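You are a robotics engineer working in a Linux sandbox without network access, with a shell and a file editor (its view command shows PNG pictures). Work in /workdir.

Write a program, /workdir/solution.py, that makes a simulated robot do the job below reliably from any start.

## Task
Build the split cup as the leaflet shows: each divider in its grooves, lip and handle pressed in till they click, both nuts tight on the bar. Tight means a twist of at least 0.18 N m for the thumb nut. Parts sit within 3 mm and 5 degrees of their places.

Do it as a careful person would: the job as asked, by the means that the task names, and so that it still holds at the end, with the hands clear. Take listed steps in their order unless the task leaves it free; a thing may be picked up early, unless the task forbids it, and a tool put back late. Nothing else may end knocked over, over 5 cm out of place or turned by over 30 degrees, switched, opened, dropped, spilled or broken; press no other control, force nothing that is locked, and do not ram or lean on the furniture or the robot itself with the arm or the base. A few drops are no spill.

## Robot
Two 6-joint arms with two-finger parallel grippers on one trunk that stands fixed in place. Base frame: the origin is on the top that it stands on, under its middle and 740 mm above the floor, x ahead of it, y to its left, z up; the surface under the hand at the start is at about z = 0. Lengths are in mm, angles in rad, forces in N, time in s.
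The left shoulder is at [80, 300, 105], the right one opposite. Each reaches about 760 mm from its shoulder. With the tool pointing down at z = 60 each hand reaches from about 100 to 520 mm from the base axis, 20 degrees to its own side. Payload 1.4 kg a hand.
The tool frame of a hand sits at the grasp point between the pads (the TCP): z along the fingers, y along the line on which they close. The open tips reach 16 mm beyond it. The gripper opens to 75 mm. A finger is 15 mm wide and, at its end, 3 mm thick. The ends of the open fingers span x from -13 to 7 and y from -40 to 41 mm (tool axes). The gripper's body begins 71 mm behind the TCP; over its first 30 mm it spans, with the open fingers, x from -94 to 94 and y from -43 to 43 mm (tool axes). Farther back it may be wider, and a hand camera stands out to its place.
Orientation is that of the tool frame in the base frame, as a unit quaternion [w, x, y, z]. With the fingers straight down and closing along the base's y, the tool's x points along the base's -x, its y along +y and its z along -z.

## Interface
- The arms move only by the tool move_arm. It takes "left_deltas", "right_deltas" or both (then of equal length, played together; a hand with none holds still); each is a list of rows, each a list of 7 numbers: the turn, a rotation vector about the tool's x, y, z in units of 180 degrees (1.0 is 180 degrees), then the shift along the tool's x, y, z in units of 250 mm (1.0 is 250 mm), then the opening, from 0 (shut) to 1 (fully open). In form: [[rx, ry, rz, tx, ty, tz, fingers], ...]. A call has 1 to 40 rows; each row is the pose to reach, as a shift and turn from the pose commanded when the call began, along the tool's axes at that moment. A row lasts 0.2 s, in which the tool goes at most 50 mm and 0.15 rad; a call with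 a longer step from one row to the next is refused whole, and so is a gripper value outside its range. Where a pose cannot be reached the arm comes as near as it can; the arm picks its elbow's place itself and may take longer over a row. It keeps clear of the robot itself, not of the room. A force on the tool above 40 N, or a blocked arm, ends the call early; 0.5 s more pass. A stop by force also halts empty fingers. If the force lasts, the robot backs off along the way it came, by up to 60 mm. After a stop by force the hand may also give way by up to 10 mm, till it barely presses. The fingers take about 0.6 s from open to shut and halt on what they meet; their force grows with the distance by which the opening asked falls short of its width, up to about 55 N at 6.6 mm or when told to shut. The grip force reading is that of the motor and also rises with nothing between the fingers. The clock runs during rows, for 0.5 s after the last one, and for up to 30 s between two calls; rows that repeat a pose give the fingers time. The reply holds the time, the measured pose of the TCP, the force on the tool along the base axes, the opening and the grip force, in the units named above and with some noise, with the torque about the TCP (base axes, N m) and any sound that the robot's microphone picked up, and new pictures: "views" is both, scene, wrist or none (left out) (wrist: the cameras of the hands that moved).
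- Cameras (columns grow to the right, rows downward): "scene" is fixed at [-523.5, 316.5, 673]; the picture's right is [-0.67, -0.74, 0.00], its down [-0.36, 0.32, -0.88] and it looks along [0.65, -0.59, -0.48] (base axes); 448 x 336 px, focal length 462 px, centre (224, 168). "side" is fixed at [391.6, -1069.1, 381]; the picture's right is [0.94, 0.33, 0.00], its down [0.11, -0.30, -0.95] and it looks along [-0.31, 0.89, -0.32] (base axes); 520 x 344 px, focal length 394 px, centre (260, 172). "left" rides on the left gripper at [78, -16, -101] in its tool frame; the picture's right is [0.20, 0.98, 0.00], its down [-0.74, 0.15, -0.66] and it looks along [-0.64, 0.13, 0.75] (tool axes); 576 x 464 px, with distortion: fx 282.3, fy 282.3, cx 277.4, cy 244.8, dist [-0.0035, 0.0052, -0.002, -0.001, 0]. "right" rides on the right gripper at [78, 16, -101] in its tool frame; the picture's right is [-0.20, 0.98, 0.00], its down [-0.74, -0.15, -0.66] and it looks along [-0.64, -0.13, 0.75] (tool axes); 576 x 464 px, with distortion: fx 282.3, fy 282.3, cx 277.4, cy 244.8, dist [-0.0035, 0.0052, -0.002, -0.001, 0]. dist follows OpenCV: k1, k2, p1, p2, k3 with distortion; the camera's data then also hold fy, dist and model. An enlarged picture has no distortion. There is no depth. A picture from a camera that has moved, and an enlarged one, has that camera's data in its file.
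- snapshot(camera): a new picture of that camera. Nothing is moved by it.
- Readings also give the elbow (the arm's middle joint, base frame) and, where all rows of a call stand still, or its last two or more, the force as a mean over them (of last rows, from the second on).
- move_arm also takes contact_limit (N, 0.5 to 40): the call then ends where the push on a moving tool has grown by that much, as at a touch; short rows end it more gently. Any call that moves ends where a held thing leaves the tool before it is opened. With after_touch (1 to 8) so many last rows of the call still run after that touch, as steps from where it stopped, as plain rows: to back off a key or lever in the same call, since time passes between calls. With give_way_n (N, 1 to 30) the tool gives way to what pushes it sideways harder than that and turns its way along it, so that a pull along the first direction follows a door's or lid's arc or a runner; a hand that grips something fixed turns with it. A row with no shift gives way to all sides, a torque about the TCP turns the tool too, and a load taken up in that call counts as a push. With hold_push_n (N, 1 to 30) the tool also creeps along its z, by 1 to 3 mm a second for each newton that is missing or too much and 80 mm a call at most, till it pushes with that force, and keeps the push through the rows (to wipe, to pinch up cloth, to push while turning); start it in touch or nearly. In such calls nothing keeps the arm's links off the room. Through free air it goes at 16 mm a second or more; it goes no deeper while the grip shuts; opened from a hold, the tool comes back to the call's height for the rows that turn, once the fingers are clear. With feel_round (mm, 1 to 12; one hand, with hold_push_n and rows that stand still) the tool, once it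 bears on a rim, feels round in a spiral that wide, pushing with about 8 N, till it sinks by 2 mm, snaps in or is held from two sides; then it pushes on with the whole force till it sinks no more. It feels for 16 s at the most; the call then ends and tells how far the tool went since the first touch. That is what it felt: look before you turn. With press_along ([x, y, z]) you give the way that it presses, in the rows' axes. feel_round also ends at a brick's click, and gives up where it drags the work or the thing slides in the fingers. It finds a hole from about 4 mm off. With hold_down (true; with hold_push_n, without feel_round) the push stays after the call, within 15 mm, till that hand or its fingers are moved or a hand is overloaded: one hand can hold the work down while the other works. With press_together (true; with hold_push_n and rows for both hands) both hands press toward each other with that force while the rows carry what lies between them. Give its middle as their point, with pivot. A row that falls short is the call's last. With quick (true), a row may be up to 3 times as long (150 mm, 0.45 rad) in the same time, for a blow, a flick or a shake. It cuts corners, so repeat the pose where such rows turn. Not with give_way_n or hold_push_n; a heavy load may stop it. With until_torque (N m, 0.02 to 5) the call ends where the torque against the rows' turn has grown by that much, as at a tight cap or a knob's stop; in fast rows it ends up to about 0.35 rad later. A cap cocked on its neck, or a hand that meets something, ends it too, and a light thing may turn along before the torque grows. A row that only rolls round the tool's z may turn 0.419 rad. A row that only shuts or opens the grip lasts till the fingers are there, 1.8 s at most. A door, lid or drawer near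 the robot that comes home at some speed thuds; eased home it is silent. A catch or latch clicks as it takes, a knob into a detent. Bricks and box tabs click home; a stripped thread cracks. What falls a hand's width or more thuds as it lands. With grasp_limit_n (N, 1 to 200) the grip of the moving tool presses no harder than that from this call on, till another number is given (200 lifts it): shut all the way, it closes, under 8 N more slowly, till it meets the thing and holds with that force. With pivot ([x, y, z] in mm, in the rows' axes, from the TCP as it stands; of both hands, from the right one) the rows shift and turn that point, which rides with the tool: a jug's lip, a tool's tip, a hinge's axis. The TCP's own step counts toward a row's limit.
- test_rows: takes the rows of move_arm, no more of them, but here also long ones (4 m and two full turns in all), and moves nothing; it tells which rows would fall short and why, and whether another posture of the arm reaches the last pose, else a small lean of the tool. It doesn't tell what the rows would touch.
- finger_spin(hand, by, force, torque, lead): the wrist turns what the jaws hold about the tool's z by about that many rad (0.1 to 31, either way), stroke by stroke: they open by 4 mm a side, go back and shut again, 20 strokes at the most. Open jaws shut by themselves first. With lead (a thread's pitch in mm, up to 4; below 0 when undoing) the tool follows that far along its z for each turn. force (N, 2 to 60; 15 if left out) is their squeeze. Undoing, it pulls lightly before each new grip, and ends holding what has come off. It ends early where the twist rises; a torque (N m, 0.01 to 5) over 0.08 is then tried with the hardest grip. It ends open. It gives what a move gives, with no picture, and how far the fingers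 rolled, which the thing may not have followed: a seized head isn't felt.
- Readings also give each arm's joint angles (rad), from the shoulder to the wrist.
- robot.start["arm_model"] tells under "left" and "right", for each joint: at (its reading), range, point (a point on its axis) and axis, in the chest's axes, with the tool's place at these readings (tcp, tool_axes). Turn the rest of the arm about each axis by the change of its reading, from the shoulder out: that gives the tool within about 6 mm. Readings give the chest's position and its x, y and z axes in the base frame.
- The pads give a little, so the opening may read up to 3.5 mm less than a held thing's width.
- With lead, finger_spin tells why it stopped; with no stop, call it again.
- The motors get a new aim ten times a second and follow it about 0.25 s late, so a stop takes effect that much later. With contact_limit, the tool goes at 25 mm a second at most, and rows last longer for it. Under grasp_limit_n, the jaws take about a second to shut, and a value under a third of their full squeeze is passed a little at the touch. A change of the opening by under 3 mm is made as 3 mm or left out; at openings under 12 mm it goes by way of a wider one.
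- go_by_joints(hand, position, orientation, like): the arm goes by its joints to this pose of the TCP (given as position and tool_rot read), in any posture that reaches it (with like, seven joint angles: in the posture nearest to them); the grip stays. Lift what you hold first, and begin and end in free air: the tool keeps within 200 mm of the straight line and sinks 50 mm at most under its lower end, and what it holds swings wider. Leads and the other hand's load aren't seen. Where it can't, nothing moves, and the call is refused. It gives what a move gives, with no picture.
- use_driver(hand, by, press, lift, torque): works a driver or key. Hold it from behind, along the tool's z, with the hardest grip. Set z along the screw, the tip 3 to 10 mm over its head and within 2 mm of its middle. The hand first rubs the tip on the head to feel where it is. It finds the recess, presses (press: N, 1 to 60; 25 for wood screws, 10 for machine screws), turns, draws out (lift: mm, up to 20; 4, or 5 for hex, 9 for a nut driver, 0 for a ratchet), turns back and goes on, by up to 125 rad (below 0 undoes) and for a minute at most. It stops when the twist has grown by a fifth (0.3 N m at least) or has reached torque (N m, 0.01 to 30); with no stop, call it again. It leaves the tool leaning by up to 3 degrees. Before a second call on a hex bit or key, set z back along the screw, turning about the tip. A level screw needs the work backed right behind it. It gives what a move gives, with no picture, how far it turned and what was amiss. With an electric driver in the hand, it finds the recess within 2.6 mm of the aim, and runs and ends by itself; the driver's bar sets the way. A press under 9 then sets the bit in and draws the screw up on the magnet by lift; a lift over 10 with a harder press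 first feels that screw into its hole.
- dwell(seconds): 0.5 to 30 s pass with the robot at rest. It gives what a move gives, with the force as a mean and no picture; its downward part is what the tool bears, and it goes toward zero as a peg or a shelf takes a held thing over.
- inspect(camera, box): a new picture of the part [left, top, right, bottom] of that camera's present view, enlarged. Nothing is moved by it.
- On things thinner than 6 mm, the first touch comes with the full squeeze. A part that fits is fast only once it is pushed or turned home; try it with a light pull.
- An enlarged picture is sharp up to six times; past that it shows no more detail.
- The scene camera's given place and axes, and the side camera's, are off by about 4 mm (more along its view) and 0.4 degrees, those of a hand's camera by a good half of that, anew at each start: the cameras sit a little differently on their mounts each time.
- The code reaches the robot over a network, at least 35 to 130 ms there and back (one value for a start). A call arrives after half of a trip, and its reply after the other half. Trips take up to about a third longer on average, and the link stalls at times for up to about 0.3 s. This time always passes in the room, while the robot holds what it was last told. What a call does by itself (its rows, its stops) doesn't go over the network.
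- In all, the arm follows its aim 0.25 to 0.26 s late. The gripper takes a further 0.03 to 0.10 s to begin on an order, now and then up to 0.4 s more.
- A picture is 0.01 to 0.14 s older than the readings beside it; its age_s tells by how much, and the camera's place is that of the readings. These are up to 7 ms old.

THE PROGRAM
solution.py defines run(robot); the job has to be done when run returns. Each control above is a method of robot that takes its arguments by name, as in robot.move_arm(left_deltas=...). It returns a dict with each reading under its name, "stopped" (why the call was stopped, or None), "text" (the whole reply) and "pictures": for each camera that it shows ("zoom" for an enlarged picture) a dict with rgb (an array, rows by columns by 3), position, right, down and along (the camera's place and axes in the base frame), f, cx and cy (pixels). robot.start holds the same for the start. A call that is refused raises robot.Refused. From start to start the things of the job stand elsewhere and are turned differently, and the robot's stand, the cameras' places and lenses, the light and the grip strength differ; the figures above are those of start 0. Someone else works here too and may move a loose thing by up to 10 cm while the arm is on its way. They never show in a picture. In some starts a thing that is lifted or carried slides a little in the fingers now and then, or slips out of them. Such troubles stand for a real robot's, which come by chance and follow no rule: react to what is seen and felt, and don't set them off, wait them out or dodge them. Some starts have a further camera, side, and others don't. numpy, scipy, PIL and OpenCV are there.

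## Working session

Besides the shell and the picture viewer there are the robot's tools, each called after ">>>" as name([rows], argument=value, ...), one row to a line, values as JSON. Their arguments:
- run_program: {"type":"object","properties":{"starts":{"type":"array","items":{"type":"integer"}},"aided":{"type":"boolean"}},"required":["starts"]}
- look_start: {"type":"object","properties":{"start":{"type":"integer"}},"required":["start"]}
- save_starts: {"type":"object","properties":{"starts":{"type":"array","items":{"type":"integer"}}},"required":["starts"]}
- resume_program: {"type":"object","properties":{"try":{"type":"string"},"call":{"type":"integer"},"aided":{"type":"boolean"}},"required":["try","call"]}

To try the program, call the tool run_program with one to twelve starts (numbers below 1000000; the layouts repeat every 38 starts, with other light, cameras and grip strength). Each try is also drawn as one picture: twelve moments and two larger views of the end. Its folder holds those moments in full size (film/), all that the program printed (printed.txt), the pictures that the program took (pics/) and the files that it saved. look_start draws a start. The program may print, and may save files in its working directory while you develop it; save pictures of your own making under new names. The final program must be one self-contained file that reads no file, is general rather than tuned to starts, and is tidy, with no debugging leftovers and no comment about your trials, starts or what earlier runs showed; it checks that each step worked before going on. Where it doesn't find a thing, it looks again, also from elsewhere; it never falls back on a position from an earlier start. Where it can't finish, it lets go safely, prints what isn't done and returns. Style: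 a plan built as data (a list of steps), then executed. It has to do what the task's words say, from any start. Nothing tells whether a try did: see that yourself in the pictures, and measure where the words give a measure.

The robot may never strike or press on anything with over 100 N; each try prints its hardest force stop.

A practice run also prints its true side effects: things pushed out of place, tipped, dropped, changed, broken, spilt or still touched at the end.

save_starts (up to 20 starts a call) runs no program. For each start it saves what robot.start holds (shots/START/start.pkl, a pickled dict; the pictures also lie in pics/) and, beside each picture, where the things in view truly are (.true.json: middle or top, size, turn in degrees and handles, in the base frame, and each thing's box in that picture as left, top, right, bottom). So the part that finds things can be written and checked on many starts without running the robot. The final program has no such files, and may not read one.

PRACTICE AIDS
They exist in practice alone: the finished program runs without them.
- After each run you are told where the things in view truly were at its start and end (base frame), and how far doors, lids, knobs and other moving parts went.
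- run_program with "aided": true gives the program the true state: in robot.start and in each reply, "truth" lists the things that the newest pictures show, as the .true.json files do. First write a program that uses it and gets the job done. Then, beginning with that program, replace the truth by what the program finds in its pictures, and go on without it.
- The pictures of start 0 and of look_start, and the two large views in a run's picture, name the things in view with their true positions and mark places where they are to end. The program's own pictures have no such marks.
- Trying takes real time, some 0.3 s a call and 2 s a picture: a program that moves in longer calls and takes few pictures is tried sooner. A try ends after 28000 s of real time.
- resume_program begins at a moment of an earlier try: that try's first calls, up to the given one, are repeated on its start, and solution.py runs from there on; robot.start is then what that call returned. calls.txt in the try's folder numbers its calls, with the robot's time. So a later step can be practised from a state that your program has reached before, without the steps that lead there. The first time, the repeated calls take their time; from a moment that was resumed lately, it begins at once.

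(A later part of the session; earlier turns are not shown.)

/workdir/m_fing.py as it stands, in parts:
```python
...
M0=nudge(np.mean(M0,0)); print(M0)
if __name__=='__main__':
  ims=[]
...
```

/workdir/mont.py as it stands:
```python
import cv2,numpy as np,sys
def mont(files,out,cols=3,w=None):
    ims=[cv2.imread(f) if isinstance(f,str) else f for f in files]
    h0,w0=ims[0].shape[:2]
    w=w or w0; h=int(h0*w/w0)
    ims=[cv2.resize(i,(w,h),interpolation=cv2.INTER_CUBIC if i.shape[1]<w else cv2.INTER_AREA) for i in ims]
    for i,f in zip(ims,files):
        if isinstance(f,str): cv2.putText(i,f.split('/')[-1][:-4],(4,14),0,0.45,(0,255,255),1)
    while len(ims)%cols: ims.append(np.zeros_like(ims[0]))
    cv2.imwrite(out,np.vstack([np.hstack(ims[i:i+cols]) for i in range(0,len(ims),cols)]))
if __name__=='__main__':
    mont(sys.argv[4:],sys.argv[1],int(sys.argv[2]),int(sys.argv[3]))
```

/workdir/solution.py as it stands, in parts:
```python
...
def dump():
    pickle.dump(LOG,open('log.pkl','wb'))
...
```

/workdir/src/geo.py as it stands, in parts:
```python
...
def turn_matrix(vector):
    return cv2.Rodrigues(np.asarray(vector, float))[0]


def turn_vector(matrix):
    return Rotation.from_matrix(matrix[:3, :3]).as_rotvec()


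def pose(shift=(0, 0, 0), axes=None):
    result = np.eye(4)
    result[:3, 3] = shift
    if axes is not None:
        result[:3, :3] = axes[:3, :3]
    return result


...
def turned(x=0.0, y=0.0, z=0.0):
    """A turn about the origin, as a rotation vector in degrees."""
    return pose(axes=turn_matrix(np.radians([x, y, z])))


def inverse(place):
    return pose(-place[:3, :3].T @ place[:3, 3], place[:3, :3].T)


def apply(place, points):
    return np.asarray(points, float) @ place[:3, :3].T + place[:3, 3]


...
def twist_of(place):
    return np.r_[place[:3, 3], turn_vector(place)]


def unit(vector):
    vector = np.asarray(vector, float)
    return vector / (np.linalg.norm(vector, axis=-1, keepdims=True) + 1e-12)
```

View /workdir/pics/a.png

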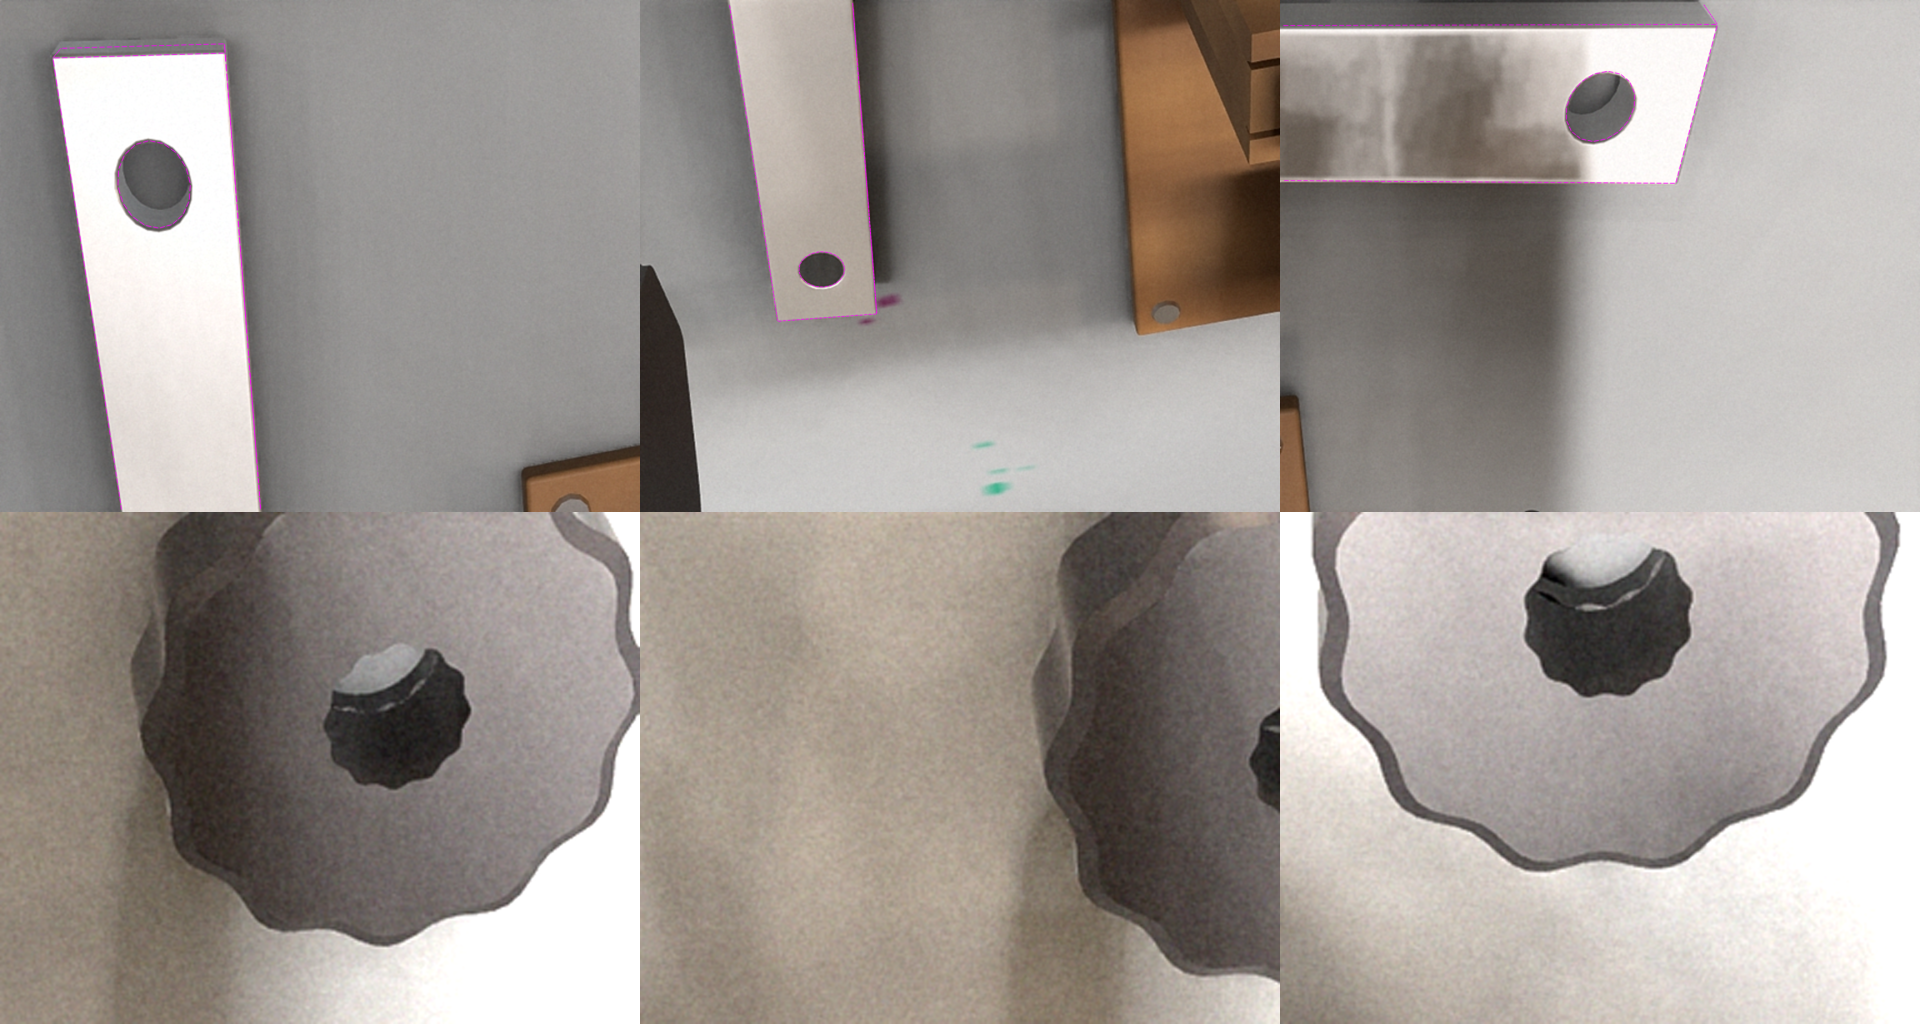

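```bash
cd /workdir && df -h . | tail -1 && python - <<'EOF'
import pickle
d=pickle.load(open('shots/0/start.pkl','rb'))
print({k:v for k,v in d.items() if k not in('pictures','text','arm_model')}); print(d['arm_model']['right']); print({k:v for k,v in d['pictures']['right'].items() if k!='rgb'})
import glob
for f in sorted(glob.glob('shots/*/start.pkl'))[:12]:
    p=pickle.load(open(f,'rb'))['pictures']['right']; print(p['f'],p['cx'],p['cy'],p.get('dist'),p['rgb'].shape)
L=pickle.load(open('runs/007_start0/log.pkl','rb'))
print([e for e in L if e[0]=='move'][3][4]['text'])
EOF
cat runs/007_start0/calls.txt | head; cat runs/007_start0/pics/048_zoom.json
python mont.py pics/a.png 6 320 $(for i in 1 2 4 6 8 9 10 11 12 13 15 16 17 18 19 20 22 23 24 25 26 27 28 29 30 31 32 33 34 35; do echo shots/$i/pics/000_right.png; done)
```

```text
/dev/vda        252G  1.8G   80G   3% /
{'stopped': None, 'time': 0.0, 'left_position': [400.1, 296.2, 108.3], 'left_tool_rot': [-0.005, 0.0, 1.0, -0.002], 'left_wrist_force': [-0.1, 0.2, 0.6], 'left_torque': [0.01, -0.01, 0.02], 'left_opening': 74.9, 'left_grip_force': 0.0, 'left_joint angles': [0.009, 0.449, 0.0, 1.342, 1.363, 1.566, 0.009], 'left_elbow': [194.0, 299.1, 342.9], 'right_position': [158.0, -536.3, 118.8], 'right_tool_rot': [-0.01, 0.004, 1.0, 0.0], 'right_wrist_force': [0.3, -0.3, -0.1], 'right_torque': [0.0, 0.0, -0.04], 'right_opening': 74.9, 'right_grip_force': 0.0, 'right_joint angles': [-1.021, 0.023, 0.0, 1.829, 1.299, 1.587, -1.014], 'right_elbow': [73.8, -321.9, 369.0], 'chest position': [-0.1, 0.1, 105.0], 'chest axes': [[1.0, 0.0, 0.0], [0.0, 1.0, 0.0], [0.0, 0.0, 1.0]]}
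{'at': [-1.02032, 0.02356, 0.0, 1.82911, 1.29887, 1.58738, -1.01351], 'range': [[-2.58309, 3.01942], [-1.53589, 2.05949], [0.0, 0.0], [0.03491, 3.05433], [-1.53589, 1.53589], [0.03491, 3.10669], [-2.05949, 2.05949]], 'point': [[60.0, -300.0, -40.9], [70.5, -317.0, 0.0], [70.5, -317.0, 0.0], [73.7, -322.3, 264.0], [205.6, -537.1, 253.5], [225.8, -570.2, 179.1], [204.5, -536.5, 144.2]], 'axis': [[0.0, 0.0, 1.0], [0.8523, 0.5231, 0.0], [0.0, 0.0, 0.0], [0.8523, 0.5231, 0.0], [0.8523, 0.5231, 0.0], [-0.5231, 0.8522, 0.0098], [-0.0193, -0.0003, -0.9998]], 'slides': [False, False, False, False, False, False, False], 'tcp': [158.0, -536.2, 14.0], 'tool_axes': [[-0.9998, 0.0067, 0.0193], [0.0067, 1.0, -0.0004], [-0.0193, -0.0003, -0.9998]]}
{'position': array([  83.6, -519.7,  220.3]), 'right': array([ 0.2093,  0.9778, -0.0045]), 'down': array([ 0.7498, -0.1576,  0.6426]), 'along': array([ 0.6277, -0.1379, -0.7661]), 'f': 282.3, 'cx': 277.4, 'cy': 244.8, 'fy': 282.3, 'dist': array([-0.0035,  0.0052, -0.002 , -0.001 ,  0.    ]), 'model': 'radial', 'age_s': 0.03}
282.3 277.4 244.8 [-0.0035  0.0052 -0.002  -0.001   0.    ] (464, 576, 3)
282.3 277.4 244.8 [-0.0035  0.0052 -0.002  -0.001   0.    ] (464, 576, 3)
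282.3 277.4 244.8 [-0.0035  0.0052 -0.002  -0.001   0.    ] (464, 576, 3)
282.3 277.4 244.8 [-0.0035  0.0052 -0.002  -0.001   0.    ] (464, 576, 3)
282.3 277.4 244.8 [-0.0035  0.0052 -0.002  -0.001   0.    ] (464, 576, 3)
282.3 277.4 244.8 [-0.0035  0.0052 -0.002  -0.001   0.    ] (464, 576, 3)
282.3 277.4 244.8 [-0.0035  0.0052 -0.002  -0.001   0.    ] (464, 576, 3)
282.3 277.4 244.8 [-0.0035  0.0052 -0.002  -0.001   0.    ] (464, 576, 3)
282.3 277.4 244.8 [-0.0035  0.0052 -0.002  -0.001   0.    ] (464, 576, 3)
282.3 277.4 244.8 [-0.0035  0.0052 -0.002  -0.001   0.    ] (464, 576, 3)
282.3 277.4 244.8 [-0.0035  0.0052 -0.002  -0.001   0.    ] (464, 576, 3)
282.3 277.4 244.8 [-0.0035  0.0052 -0.002  -0.001   0.    ] (464, 576, 3)
time: 5.8
left_position: [400.2, 296.0, 108.3]
left_tool_rot: [-0.005, 0.0, 1.0, -0.002]
left_wrist_force: [-0.2, -0.5, 0.3]
left_mean force: [-0.13, 0.28, -0.19]
left_torque: [-0.02, 0.0, 0.0]
left_opening: 74.9
left_grip_force: 0.1
left_joint angles: [0.009, 0.449, 0.0, 1.342, 1.361, 1.566, 0.009]
left_elbow: [194.0, 299.1, 342.9]
right_position: [129.8, -522.2, 150.2]
right_tool_rot: [-0.001, -0.17, 0.985, -0.003]
right_wrist_force: [0.2, -0.9, 0.7]
right_mean force: [0.35, -1.97, 1.22]
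right_torque: [-0.02, -0.03, -0.04]
right_opening: 74.9
right_grip_force: 0.0
right_joint angles: [-1.075, -0.14, 0.0, 1.855, 1.421, 1.574, -1.417]
right_elbow: [52.0, -285.0, 365.9]
right joints allow a turn about the tool's z of: [3.84, -0.524]
chest position: [-0.1, 0.1, 105.0]
chest axes: [[1.0, 0.0, 0.0], [0.0, 1.0, 0.0], [0.0, 0.0, 1.0]]
1 1.0 s move_arm
2 2.0 s go_by_joints
3 4.0 s move_arm
4 5.8 s move_arm
5 5.8 s inspect
6 8.4 s move_arm
7 8.5 s inspect
8 11.0 s move_arm
9 11.2 s inspect
10 13.1 s move_arm
{"position": [143.4, -35.2, 223.3], "right": [0.2029, 0.9792, 0.0136], "down": [0.7436, -0.1631, 0.6485], "along": [0.6371, -0.1215, -0.7611], "f": 1130.4, "cx": 342.2, "cy": 974.9, "age_s": 0.018}
```

View /workdir/pics/a.png

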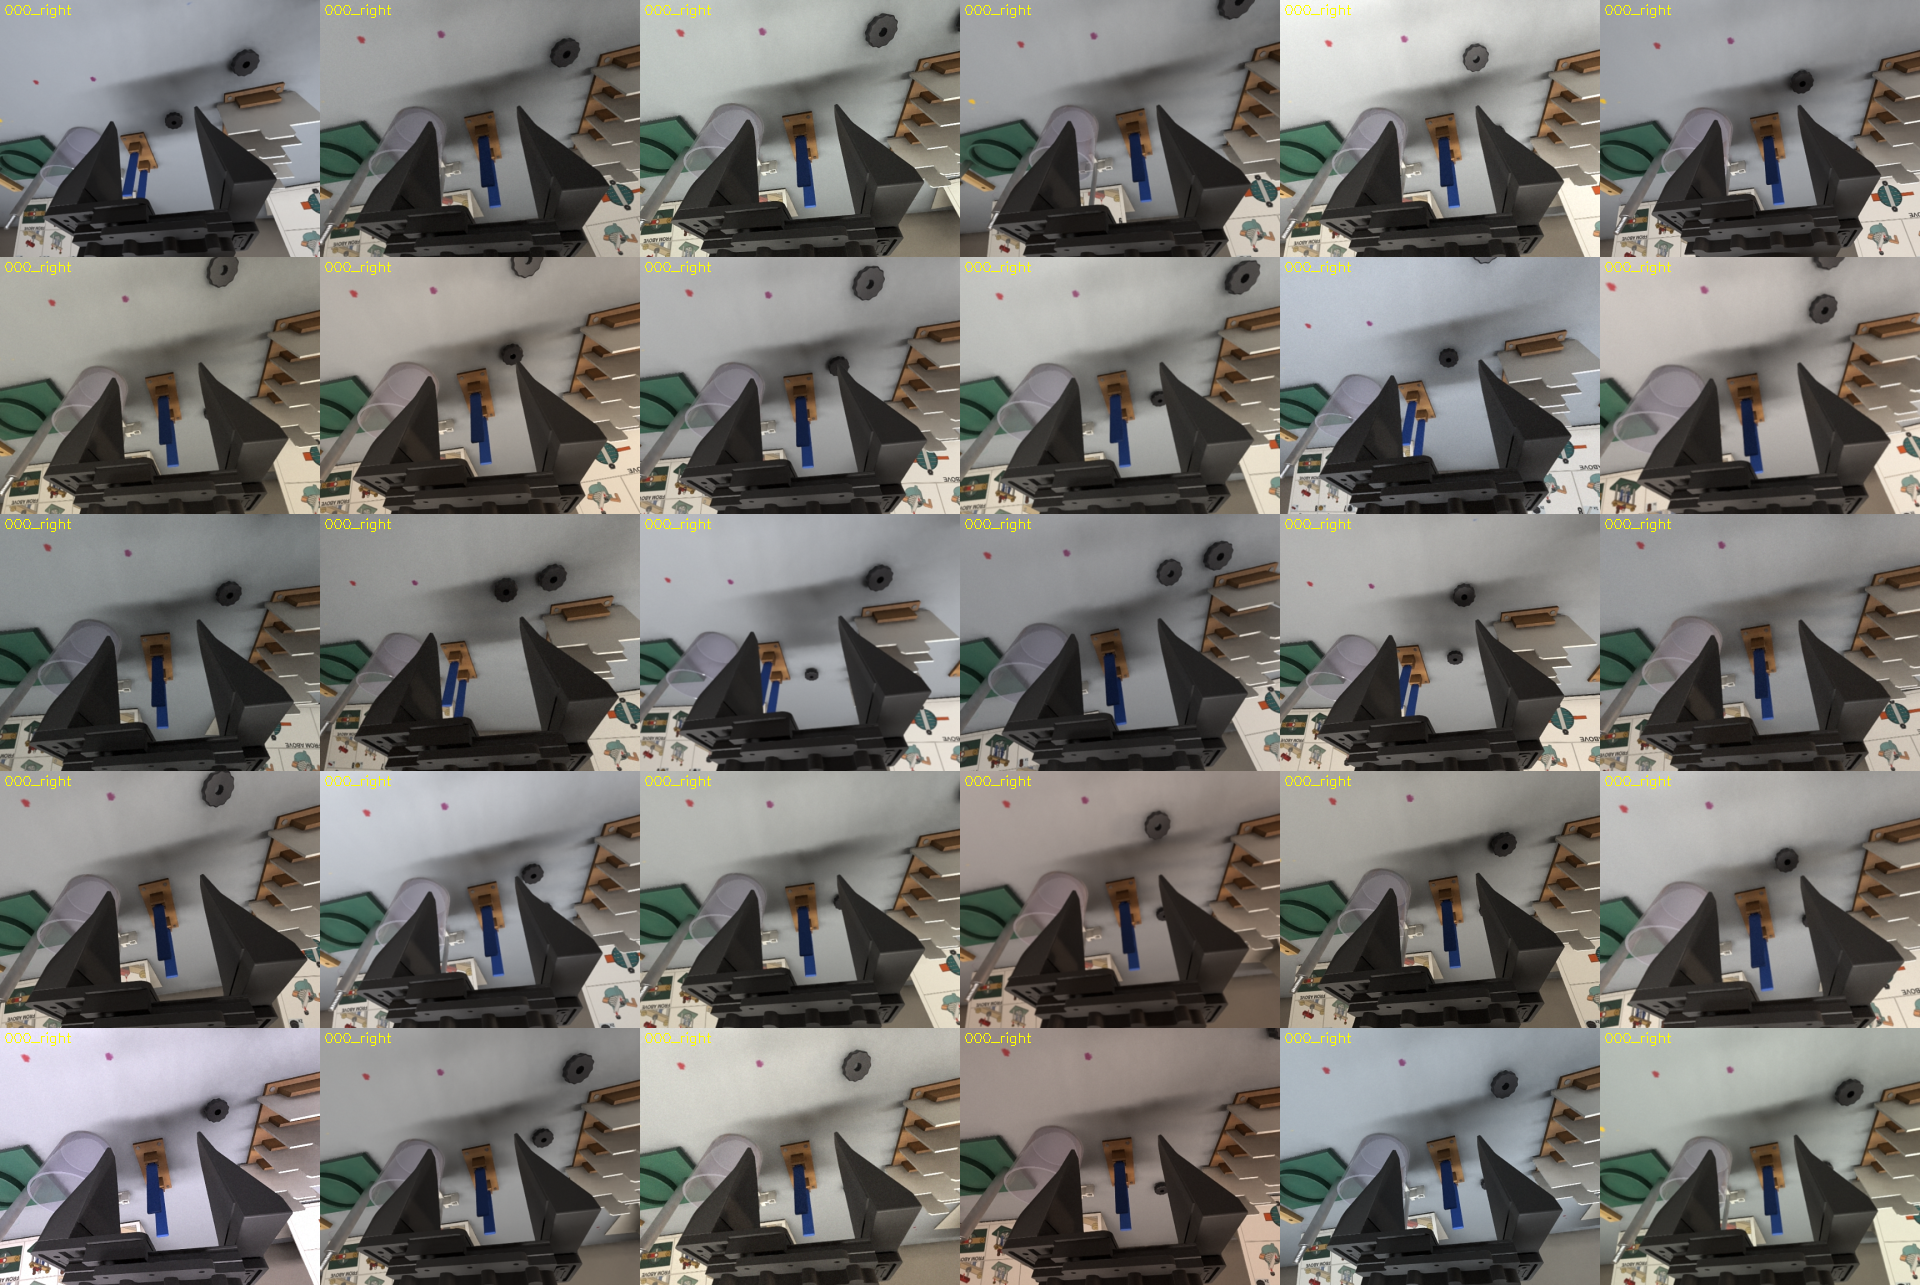

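```bash
cd /workdir && cat > src/chain.py <<'EOF'
from geo import *

# ---------------------------------------------------------------- kinematics

MOVING_JOINTS = [0, 1, 3, 4, 5, 6]
WRIST_PITCH = 3
LIMIT_MARGIN = 0.015
DOWN = pose(axes=np.diag([-1.0, 1.0, -1.0]))


def pointing_down(point, heading):
    """The tool upright at a point, its camera looking along the heading (degrees)."""
    return pose(point) @ turned(z=heading) @ DOWN


class Chain:
    """The right arm as its own model describes it. Joints may come as one set or as many."""

    def __init__(self, start):
        model = start["arm_model"]["right"]
        chest = np.round(start["chest position"])
        self.zero = np.array(model["at"])[MOVING_JOINTS]
        self.low, self.high = np.array(model["range"])[MOVING_JOINTS].T
        self.points = np.array(model["point"])[MOVING_JOINTS] + chest
        self.axes = unit(np.array(model["axis"])[MOVING_JOINTS])
        self.home = pose(model["tcp"] + chest, squared_up(np.array(model["tool_axes"]).T))
        self.foot = self.points[0] * [1, 1, 0]
        self.screws = np.zeros((6, 4, 4))
        self.screws[:, :3, :3] = np.cross(np.eye(3), self.axes[:, None])
        self.screws[:, :3, 3] = np.cross(self.points, self.axes)

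    def links(self, joints):
        change = (np.asarray(joints) - self.zero)[..., None, None]
        links = np.eye(4) + np.sin(change) * self.screws + (1 - np.cos(change)) * (self.screws @ self.screws)
        for i in range(1, 6):
            links[..., i, :, :] = links[..., i - 1, :, :] @ links[..., i, :, :]
        return links

    def tool(self, joints):
        return self.links(joints)[..., -1, :, :] @ self.home

    def skeleton(self, joints):
        """A point on each joint's axis, the axes, and the tool's pose."""
        links = self.links(joints)
        points = (links[..., :3, :3] @ self.points[..., None])[..., 0] + links[..., :3, 3]
        axes = (links[..., :3, :3] @ self.axes[..., None])[..., 0]
        return points, axes, links[..., -1, :, :] @ self.home

    def jacobian(self, joints):
        points, axes, tool = self.skeleton(joints)
        return np.hstack([np.cross(axes, tool[:3, 3] - points), axes]).T

    def weight_torques(self, joints):
        """Roughly what each joint bears of the arm's own weight (N m)."""
        points, axes, tool = self.skeleton(joints)
        ends = np.concatenate([points[..., 1:, :], tool[..., None, :3, 3]], axis=-2)
        levers = (points + ends)[..., None, :, :] / 2 - points[..., :, None, :]
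        borne = np.triu(np.ones((6, 6))) * [0, 14, 10, 4.5, 4, 7]
        moments = np.cross((levers * borne[..., None]).sum(-2), [0, 0, -1e-3])
        return (moments * axes).sum(-1)

    def solve(self, target, near, forward=None):
        """Joints near the given ones that give the pose, regardless of limits; None if none do."""
        forward = forward or self.tool
        joints = np.array(near, float)
        for _ in range(40):
            gap = gap_between(forward(joints), target)
            if np.abs(gap[:3]).max() < 0.01 and np.abs(gap[3:]).max() < 5e-5:
                return joints
            step = np.linalg.lstsq(self.jacobian(joints), gap, rcond=None)[0]
            joints += step * min(1.0, 0.4 / np.abs(step).max())
        return None

    def posture_for(self, target):
        """A first guess at the joints for a pose, with the elbow up."""
        bearing = np.radians(self.bearing(target[:3, 3]))
        roll = bearing - np.arctan2(-target[0, 1], target[1, 1])
        return np.array([bearing, 0.2, 1.7, 1.2, np.pi / 2, (roll + np.pi) % (2 * np.pi) - np.pi])

    def allows(self, joints, margin=LIMIT_MARGIN):
        return joints is not None and bool(np.all((joints > self.low + margin) & (joints < self.high - margin)))

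    def bearing(self, point):
        return np.degrees(np.arctan2(point[1] - self.foot[1], point[0] - self.foot[0]))

    def reach(self, point):
        return np.linalg.norm((np.asarray(point) - self.foot)[..., :2], axis=-1)

    def around(self, bearing, reach, height):
        return self.foot + apply(turned(z=bearing), (reach, 0, height))
EOF
cat >> src/geo.py <<'EOF'


def squared_up(axes):
    """The rotation nearest to a matrix of rounded axes."""
    left, _, right = np.linalg.svd(axes)
    return left @ right


def gap_between(here, there):
    """Shift and rotation vector from one pose to another, along the axes both are given in."""
    return np.r_[there[:3, 3] - here[:3, 3], turn_vector(there[:3, :3] @ here[:3, :3].T)]


def swung(place, pivot, vector):
    """A pose turned about a point by a rotation vector (rad)."""
    return pose(pivot, turn_matrix(vector)) @ pose(-np.asarray(pivot)) @ place


def between(here, there, share):
    gap = gap_between(here, there) * share
    return pose(here[:3, 3] + gap[:3], turn_matrix(gap[3:]) @ here[:3, :3])
EOF
cat > dev_head.py <<'EOF'
import pickle as _pk, time as _tm, traceback as _tb
class _Rec:
    def __init__(s,robot):
        s._r=robot; s.start=robot.start; s.Refused=robot.Refused; s.log=[('start',{},s._slim(robot.start))]
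    def _slim(s,r):
        r=dict(r); r['pictures']={k:dict(v,rgb=cv2.imencode('.png',v['rgb'])[1].tobytes()) for k,v in (r.get('pictures') or {}).items()}
        return r
    def __getattr__(s,name):
        def call(**kw):
            try: r=getattr(s._r,name)(**kw)
            except s.Refused as e:
                s.log.append((name,kw,{'refused':str(e)})); raise
            s.log.append((name,kw,s._slim(r))); return r
        return call
_REC=None
def dbg(*a):
    with np.printoptions(precision=2,suppress=True,linewidth=250):
        print(f'[{len(_REC.log)-1 if _REC else 0}]',*[round(float(x),2) if isinstance(x,(float,np.floating)) else x for x in a])
_run=run
def run(robot):
    global _REC
    _REC=_Rec(robot); t=_tm.process_time()
    try: _run(_REC)
    except Exception: print(_tb.format_exc())
    finally:
        print('cpu',round(_tm.process_time()-t),'calls',len(_REC.log),'pictures',sum(len(e[2].get('pictures',())) for e in _REC.log))
        _pk.dump(_REC.log,open('log.pkl','wb'))
EOF
cat > build.py <<'EOF'
import sys,re
def join(names):
    out=[]
    for n in names:
        t=open(n if '/' in n or n.endswith('.py') else f'src/{n}.py').read()
        t=re.sub(r'^from \w+ import \*\n','',t,flags=re.M).strip('\n')
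        out.append(t)
    return '\n\n\n'.join(out)+'\n'
if __name__=='__main__':
    open('solution.py','w').write(join(sys.argv[1:]+['dev_head.py']))
EOF
mkdir -p exp; cat > exp/survey0.py <<'EOF'
def run(robot):
    ch=Chain(robot.start)
    def J(T):
        q=Rotation.from_matrix(T[:3,:3]).as_quat()
        return robot.go_by_joints(hand='right',position=T[:3,3].tolist(),orientation=[q[3],*q[:3]])
    robot.move_arm(right_deltas=[[0,0,0,0,0,-.08,1],[0,0,0,0,0,-.16,1]])
    T=pointing_down(ch.around(-70,215,175),-70); J(T); aim=ch.solve(T,ch.posture_for(T))
    def go(T,g,hold=1):
        nonlocal aim
        q=ch.solve(T,ch.posture_for(T))
        while q[3]>1.51:
            T=swung(T,T[:3,3],ch.skeleton(q)[1][3]*-.02); q=ch.solve(T,q)
        n=max(1,int(np.ceil(np.abs(q-aim).sum()/.135))); P=[aim+(q-aim)*i/n for i in range(1,n+1)]+[q]*hold
        for j in range(0,len(P),20):
            I=inverse(ch.tool(aim)); rows=[]
            for p in P[j:j+20]:
                t=twist_of(I@ch.tool(p)); rows.append([*(t[3:]/np.pi).tolist(),*(t[:3]/250).tolist(),g])
            r=robot.move_arm(right_deltas=rows); aim=p
        return r
    robot.inspect(camera='right',box=[120,150,460,400])
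    for b in (-70,-42,-14,14,42,70):
        go(pointing_down(ch.around(b,215,175),b),0,3); robot.snapshot(camera='right')
        if b==-70: robot.inspect(camera='right',box=[200,170,400,340])
    cup=np.array([295,-200,0.])
    for h,back,z in [(23,40,175),(95,0,170),(23,0,160),(-30,0,170),(-80,0,165)]:
        T=pointing_down(cup+apply(turned(z=h),(-back,0,z)),h)
        go(T,0); robot.snapshot(camera='right')
    for ax in range(3):
        for d in (0,1,2,3,4,4,3,2,1,0,-1,-2,-3,-4,-4,0):
            r=go(pose(np.eye(3)[ax]*d)@T,0,0); dbg(ax,d,np.array(r['right_position'])-T[:3,3],(np.array(r['right_joint angles'])[MOVING_JOINTS]-aim)*1000,r['right_wrist_force'])
EOF
python build.py geo chain exp/survey0.py && python -c "
import solution as s,pickle,numpy as np
d=pickle.load(open('shots/0/start.pkl','rb'));c=s.Chain(d);q=np.array(d['right_joint angles'])[s.MOVING_JOINTS];print(c.tool(q),c.weight_torques(np.array([q,q])))
T=s.pointing_down(c.around(-70,215,175),-70);print(c.solve(T,c.posture_for(T)))
T=s.pointing_down((295,-200,170),-80);print(c.posture_for(T),c.solve(T,c.posture_for(T)))"
```

```text
[[-9.99801483e-01  6.89040812e-03 -1.86953482e-02  1.57886784e+02]
 [ 6.90159501e-03  9.99976041e-01 -5.33923968e-04 -5.36245276e+02]
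 [ 1.86912213e-02 -6.62845697e-04 -9.99825084e-01  1.19143316e+02]
 [ 0.00000000e+00  0.00000000e+00  0.00000000e+00  1.00000000e+00]] [[ 0.00000000e+00  5.43387679e+00  5.23747547e+00  7.00046839e-02
  -1.42605155e-01  1.07205239e-04]
 [ 0.00000000e+00  5.43387679e+00  5.23747547e+00  7.00046839e-02
  -1.42605155e-01  1.07205239e-04]]
[-1.22200286e+00 -3.38187431e-02  1.65963465e+00  1.51588067e+00
  1.57078779e+00 -2.43696836e-04]
[0.4023211  0.2        1.7        1.2        1.57079633 1.7985845 ] [ 0.22941652 -0.07416448  1.7177937   1.49808309  1.57077286  1.62570861]
```

>>> run_program(starts=[0,1,2,4,6,8,11,16,21,26,27,30], aided=true)

```text
start 0: the program ran to its end; ended at 64 s after 74 calls; force stops 0; side effects: none; picture: runs/008_start0/film.png
truly, at the start (base frame, mm): narrow divider middle [254.0, -425.0, 47.0], turned -90.0 degrees; medium divider middle [374.0, -425.0, 47.0], turned -90.0 degrees; wide divider middle [336.0, -425.0, 47.0], turned -90.0 degrees; medium divider middle [216.0, -425.0, 47.0], turned -90.0 degrees; narrow divider middle [294.0, -425.0, 47.0], turned -90.0 degrees; clamp bar middle [220.0, -52.0, 6.0], turned -98.0 degrees; thumb nut middle [132.0, -516.0, 8.0], turned -109.0 degrees; thumb nut middle [386.0, -560.0, 8.0], turned -121.0 degrees; cup handle middle [231.0, 50.0, 42.0], turned -90.0 degrees; pouring lip middle [301.0, 48.0, 39.0], turned -90.0 degrees; scraper middle [278.0, -630.0, 61.0], turned -90.0 degrees; scraper middle [338.0, -630.0, 61.0], turned -90.0 degrees; beaker middle [253.0, -730.0, 45.0], turned -90.0 degrees; flat stick middle [235.0, 505.0, 109.0], turned 180.0 degrees; drip glass middle [218.0, 505.0, 50.0], turned -90.0 degrees; paddle middle [363.0,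 -730.0, 83.0], turned -90.0 degrees
truly, at the end (base frame, mm): narrow divider middle [254.0, -425.0, 47.0], turned -90.0 degrees; medium divider middle [374.0, -425.0, 47.0], turned -90.0 degrees; wide divider middle [336.0, -425.0, 47.0], turned -90.0 degrees; medium divider middle [216.0, -425.0, 47.0], turned -90.0 degrees; narrow divider middle [294.0, -425.0, 47.0], turned -90.0 degrees; clamp bar middle [220.0, -52.0, 6.0], turned -98.0 degrees; thumb nut middle [132.0, -516.0, 8.0], turned -109.0 degrees; thumb nut middle [386.0, -560.0, 8.0], turned -121.0 degrees; cup handle middle [231.0, 50.0, 42.0], turned -90.0 degrees; pouring lip middle [301.0, 48.0, 39.0], turned -90.0 degrees; split cup middle [295.0, -196.0, 59.0], turned -90.0 degrees; leaflet middle [549.0, -196.0, 133.0], turned -79.0 degrees; flat stick middle [235.0, 505.0, 109.0], turned 180.0 degrees; drip glass middle [218.0, 505.0, 50.0], turned -90.0 degrees; spout middle [78.0, 450.0, 26.0], turned -90.0 degrees; leaflet middle [447.0, 690.0, 133.0], turned -90.0 degrees
2.61] [-1.8, -0.8, -0.6]
[45] 1 2 [-0.5  0.6 -0.1] [-3.22 -3.59  3.   -0.11  2.23 -5.51] [-0.9, -0.7, -0.7]
[46] 1 3 [-0.9  1.7 -0.1] [-2.11 -4.48  3.82 -0.04  2.23 -3.4 ] [-1.5, -1.0, -0.6]
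[47] 1 4 [-0.8  2.2 -0.3] [-3.99 -3.39  4.65  0.03  2.23 -6.29] [-1.2, -0.9, -1.5]
[48] 1 4 [-0.8  2.1 -0.3] [-3.99 -3.39  4.65  0.03  2.23 -6.29] [-0.9, -1.2, -1.5]
[49] 1 3 [-0.6  2.8  0.2] [-0.11 -2.48  1.82 -0.04  2.23 -2.4 ] [2.5, -0.9, 1.8]
[50] 1 2 [ 0.2  1.3 -0.1] [-1.22 -1.59  1.   -0.11  2.23  1.49] [-2.3, 1.1, -0.7]
[51] 1 1 [0.  1.8 0. ] [ 3.68 -0.72  0.19 -0.18  2.23  5.39] [-0.9, -0.3, -0.9]
[52] 1 0 [ 0.2  1.1 -0.1] [ 6.58  0.14 -0.6  -0.25  2.23  6.29] [0.5, 1.1, 0.6]
[53] 1 -1 [0.1 0.2 0.2] [ 6.5   0.99 -1.38 -1.32  2.23  8.2 ] [5.6, 2.8, 2.9]
[54] 1 -2 [ 0.1 -0.5 -0.1] [ 7.42 -0.18 -0.14 -1.39  2.23  9.12] [3.2, 2.0, 1.1]
[55] 1 -3 [ 0.5 -1.8 -0.1] [ 5.34  2.64 -0.89 -1.46  2.23  7.05] [0.0, 1.5, 0.9]
[56] 1 -4 [ 0.5 -3.  -0.2] [ 4.27  1.45  0.37 -1.53  2.23  7.98] [2.6, 1.7, 1.4]
[57] 1 -4 [ 0.5 -2.8 -0.2] [ 6.27  1.45 -1.63 -1.53  2.23  7.98] [2.5, 0.8, 2.3]
[58] 1 0 [-0.2 -0.7 -0.2] [-0.42 -1.86  3.4  -1.25  2.23 -0.71] [0.3, -1.7, -0.6]
[59] 2 0 [-0.2 -0.8 -0.2] [-0.42 -1.86  3.4  -1.25  2.23 -2.71] [1.3, -0.7, 1.9]
[60] 2 1 [-0.5 -0.9 -0.2] [-0.42 -2.42  5.93 -4.22  2.23 -2.71] [0.0, 0.4, -0.7]
[61] 2 2 [-0.3 -0.6  1.2] [-0.42 -3.    5.47 -4.18  2.23 -2.71] [-1.0, -1.1, -2.0]
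[62] 2 3 [ 0.3 -0.6  2.7] [-0.42 -3.6   3.03 -5.15  2.23 -2.71] [-2.4, -0.7, -2.6]
[63] 2 4 [-0.3 -0.6  2.6] [-0.42 -4.21  8.61 -5.11  2.23 -2.71] [-1.3, -1.9, -0.8]
[64] 2 4 [-0.2 -0.7  2.6] [-0.42 -4.21  8.61 -5.11  2.23 -2.71] [-0.5, -1.0, -1.0]
[65] 2 3 [-0.3 -0.6  2.6] [-0.42 -3.6   4.03 -3.15  2.23 -2.71] [5.7, 0.8, 3.9]
[66] 2 2 [-0.2 -0.7  2.5] [-0.42 -3.   -0.53  0.82  2.23 -2.71] [2.0, -1.6, 0.4]
[67] 2 1 [-0.8 -0.7  1.9] [-0.42 -2.42 -1.07  2.78  2.23 -2.71] [2.1, -0.1, 1.3]
[68] 2 0 [-0.4 -0.9  1.2] [-2.42 -1.86 -3.6   5.75  2.23 -2.71] [2.0, -0.2, 1.4]
[69] 2 -1 [-0.9 -0.6  0. ] [-0.42 -1.31 -5.11  7.71  2.23 -2.71] [1.9, -0.7, 1.6]
[70] 2 -2 [-0.4 -0.4 -0.9] [-0.42 -0.77 -4.61  6.67  2.23 -0.71] [1.4, -0.7, 0.9]
[71] 2 -3 [-0.4 -1.2 -2.3] [-2.42 -0.25 -3.09  6.62  2.23 -2.71] [3.4, 0.5, 2.6]
[72] 2 -4 [ 0.2 -0.8 -4. ] [-0.42  0.26 -2.55  1.58  2.23 -0.71] [2.2, -0.8, 1.4]
[73] 2 -4 [ 0.1 -0.8 -4. ] [-0.42  2.26 -2.55  1.58  2.23 -0.71] [1.5, -0.2, 1.0]
[74] 2 0 [-0.9 -0.6 -2.5] [-0.42 -1.86 10.4  -5.25  2.23 -0.71] [-0.2, -1.9, -3.3]
cpu 0 calls 75 pictures 17

start 1: the program ran to its end; ended at 64 s after 74 calls; force stops 0; side effects: none; picture: runs/008_start1/film.png
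truly, at the start (base frame, mm): narrow divider middle [254.0, -425.0, 47.0], turned -90.0 degrees; medium divider middle [374.0, -425.0, 47.0], turned -90.0 degrees; wide divider middle [336.0, -425.0, 47.0], turned -90.0 degrees; medium divider middle [216.0, -425.0, 47.0], turned -90.0 degrees; narrow divider middle [294.0, -425.0, 47.0], turned -90.0 degrees; clamp bar middle [273.0, -68.0, 6.0], turned -98.0 degrees; thumb nut middle [230.0, -545.0, 8.0], turned -63.0 degrees; thumb nut middle [159.0, -443.0, 8.0], turned -104.0 degrees; cup handle middle [231.0, 50.0, 42.0], turned -90.0 degrees; pouring lip middle [301.0, 48.0, 39.0], turned -90.0 degrees; scraper middle [278.0, -630.0, 61.0], turned -90.0 degrees; scraper middle [338.0, -630.0, 61.0], turned -90.0 degrees; beaker middle [253.0, -730.0, 45.0], turned -90.0 degrees; flat stick middle [235.0, 505.0, 109.0], turned 180.0 degrees; drip glass middle [218.0, 505.0, 50.0], turned -90.0 degrees; paddle middle [363.0, -730.0, 83.0], turned -90.0 degrees
truly, at the end (base frame, mm): narrow divider middle [254.0, -425.0, 47.0], turned -90.0 degrees; medium divider middle [374.0, -425.0, 47.0], turned -90.0 degrees; wide divider middle [336.0, -425.0, 47.0], turned -90.0 degrees; medium divider middle [216.0, -425.0, 47.0], turned -90.0 degrees; narrow divider middle [294.0, -425.0, 47.0], turned -90.0 degrees; clamp bar middle [273.0, -68.0, 6.0], turned -98.0 degrees; thumb nut middle [230.0, -545.0, 8.0], turned -63.0 degrees; thumb nut middle [159.0, -443.0, 8.0], turned -104.0 degrees; cup handle middle [231.0, 50.0, 42.0], turned -90.0 degrees; pouring lip middle [301.0, 48.0, 39.0], turned -90.0 degrees; split cup middle [295.0, -196.0, 59.0], turned -90.0 degrees; flat stick middle [235.0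, 505.0, 109.0], turned 180.0 degrees; leaflet middle [567.0, -125.0, 133.0], turned -76.0 degrees; drip glass middle [218.0, 505.0, 50.0], turned -90.0 degrees; spout cap middle [153.0, 435.0, 11.0], turned -90.0 degrees; spout middle [78.0, 450.0, 26.0], turned -90.0 degrees
.4, -2.5]
[45] 1 2 [-0.6  1.5  0.4] [-1.2  -1.42 -1.5   4.22  0.18  0.65] [-5.9, -2.9, -4.4]
[46] 1 3 [-0.5  2.7  0.1] [-2.09 -0.31 -0.68  4.29  0.18 -0.24] [-1.7, -1.1, -0.9]
[47] 1 4 [-0.5  2.7  0.1] [-5.97 -1.21  0.15  4.36  0.18 -4.13] [-1.5, -0.6, -0.7]
[48] 1 4 [-0.5  2.7  0.1] [-5.97 -1.21  0.15  4.36  0.18 -4.13] [-0.9, -1.6, -1.4]
[49] 1 3 [-0.5  2.6  0.1] [-2.09 -0.31 -0.68  4.29  0.18 -0.24] [-0.6, -1.2, -0.4]
[50] 1 2 [-0.4  2.1  0.2] [-0.2   0.58 -1.5   4.22  0.18  3.65] [-1.3, -0.3, -0.8]
[51] 1 1 [-0.3  1.6 -0.1] [ 2.7   1.46 -2.31  4.15  0.18  5.54] [-1.5, 0.4, -1.1]
[52] 1 0 [-0.1  0.1  0. ] [ 0.61  2.32 -3.1   4.08  0.18  4.45] [-2.7, 0.8, -1.9]
[53] 1 -1 [-0.1  0.   0. ] [ 3.52  5.16 -3.88  4.01  0.18  5.36] [-5.2, -1.6, -3.7]
[54] 1 -2 [ 0.4 -1.1  0. ] [ 1.44  4.   -4.64  1.94  0.18  7.28] [0.9, 0.8, 0.7]
[55] 1 -3 [ 0.8 -2.6 -0.1] [ 0.36  4.81 -5.39  1.87  0.18  6.21] [0.4, 1.1, 0.2]
[56] 1 -4 [ 0.9 -3.5 -0.2] [ 2.3   5.62 -6.12  1.8   0.18  6.14] [1.3, 2.1, 1.7]
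[57] 1 -4 [ 0.9 -3.4 -0.2] [ 2.3   5.62 -6.12  1.8   0.18  6.14] [0.5, 1.7, 1.1]
[58] 1 0 [ 0.3 -0.7  0. ] [-2.39  2.32 -3.1   4.08  0.18  1.45] [0.4, -0.9, -0.6]
[59] 2 0 [ 0.3 -0.7  0. ] [-2.39  2.32 -3.1   4.08  0.18 -0.55] [0.4, -0.9, -0.4]
[60] 2 1 [ 0.2 -0.9  0.1] [-4.39  1.75  1.43  0.12  0.18 -0.55] [-0.8, -0.4, -1.0]
[61] 2 2 [-0.2 -0.5  0.6] [-2.39  1.18  2.97 -1.85  0.18  1.45] [-0.4, -0.9, -1.8]
[62] 2 3 [ 0.1 -0.8  1.6] [-2.39  0.58  3.53 -2.81  0.18  1.45] [-1.7, -0.5, -1.8]
[63] 2 4 [ 0.2 -0.6  3.3] [-2.39 -0.03  3.11 -1.78  0.18  1.45] [0.0, -0.6, -1.6]
[64] 2 4 [ 0.3 -0.6  3.2] [-2.39 -0.03  3.11 -1.78  0.18  1.45] [-1.3, 0.0, -1.5]
[65] 2 3 [ 0.4 -0.7  3.2] [-2.39  0.58 -1.47  1.19  0.18  1.45] [-0.2, -0.2, -0.4]
[66] 2 2 [ 0.4 -0.7  3.2] [-2.39  1.18 -6.03  6.15  0.18  1.45] [-0.4, -0.5, 0.2]
[67] 2 1 [ 0.3 -0.8  2. ] [-2.39  1.75 -6.57  7.12  0.18  1.45] [1.2, 0.2, 0.1]
[68] 2 0 [ 0.2 -0.7  0.8] [-2.39  2.32 -6.1   7.08  0.18  1.45] [1.3, -0.2, 1.4]
[69] 2 -1 [ 0.4 -0.2  0.3] [-0.39  2.87 -8.61  6.04  0.18  1.45] [3.1, -0.7, 2.1]
[70] 2 -2 [ 0.5 -0.6 -1. ] [-2.39  3.4  -8.1   7.    0.18  1.45] [0.6, 0.9, 0.9]
[71] 2 -3 [ 0.  -0.8 -2.3] [-2.39  3.92 -5.58  6.96  0.18  1.45] [1.3, -0.4, 1.8]
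[72] 2 -4 [ 0.  -0.9 -4. ] [-4.39  4.42 -5.04  7.92  0.18  1.45] [3.1, 1.3, 2.7]
[73] 2 -4 [-0.4 -0.6 -3.8] [-0.39  4.42 -5.04  7.92  0.18  2.45] [1.9, 0.0, 1.0]
[74] 2 0 [-0.3 -0.4 -1.8] [-0.39  2.32  3.9  -0.92  0.18  2.45] [-1.6, -1.5, -4.0]
cpu 0 calls 75 pictures 17

start 2: the program ran to its end; ended at 63 s after 74 calls; force stops 0; side effects: none; picture: runs/008_start2/film.png
truly, at the start (base frame, mm): narrow divider middle [254.0, -425.0, 47.0], turned -90.0 degrees; medium divider middle [374.0, -425.0, 47.0], turned -90.0 degrees; wide divider middle [336.0, -425.0, 47.0], turned -90.0 degrees; medium divider middle [216.0, -425.0, 47.0], turned -90.0 degrees; narrow divider middle [294.0, -425.0, 47.0], turned -90.0 degrees; clamp bar middle [184.0, -57.0, 6.0], turned -100.0 degrees; thumb nut middle [186.0, -512.0, 8.0], turned -70.0 degrees; cup handle middle [231.0, 50.0, 42.0], turned -90.0 degrees; pouring lip middle [301.0, 48.0, 39.0], turned -90.0 degrees; scraper middle [278.0, -630.0, 61.0], turned -90.0 degrees; beaker middle [253.0, -730.0, 45.0], turned -90.0 degrees; scraper middle [338.0, -630.0, 61.0], turned -90.0 degrees; paddle middle [363.0, -730.0, 83.0], turned -90.0 degrees; flat stick middle [235.0, 505.0, 109.0], turned 180.0 degrees; drip glass middle [218.0, 505.0, 50.0], turned -90.0 degrees; mixer stand middle [278.0, -910.0, 77.0], turned -90.0 degrees
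truly, at the end (base frame, mm): narrow divider middle [254.0, -425.0, 47.0], turned -90.0 degrees; medium divider middle [374.0, -425.0, 47.0], turned -90.0 degrees; wide divider middle [336.0, -425.0, 47.0], turned -90.0 degrees; medium divider middle [216.0, -425.0, 47.0], turned -90.0 degrees; narrow divider middle [294.0, -425.0, 47.0], turned -90.0 degrees; clamp bar middle [184.0, -57.0, 6.0], turned -100.0 degrees; thumb nut middle [186.0, -512.0, 8.0], turned -70.0 degrees; cup handle middle [231.0, 50.0, 42.0], turned -90.0 degrees; pouring lip middle [301.0, 48.0, 39.0], turned -90.0 degrees; split cup middle [295.0, -196.0, 59.0], turned -90.0 degrees; flat stick middle [235.0, 505.0, 109.0], turned 180.0 degrees; leaflet middle [564.0, -233.0, 133.0], turned -73.0 degrees; drip glass middle [218.0, 505.0, 50.0], turned -90.0 degrees; spout middle [78.0, 450.0, 26.0], turned -90.0 degrees; leaflet middle [447.0, 690.0, 133.0], turned -90.0 degrees; paint tub middle [168.0, 640.0, 46.0], turned -90.0 degrees
-0.8, -0.5]
[45] 1 2 [-0.5  0.6  0.3] [-5.48 -4.87  2.91 -0.81  0.14 -6.73] [-0.5, 0.2, -1.9]
[46] 1 3 [-0.7  1.5  0.2] [-5.37 -4.76  3.73 -0.74  0.14 -7.61] [-1.5, -0.9, -1.5]
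[47] 1 4 [-0.9  2.9  0.1] [-2.25 -5.67  4.57 -0.67  0.14 -6.5 ] [-1.3, -0.6, -1.1]
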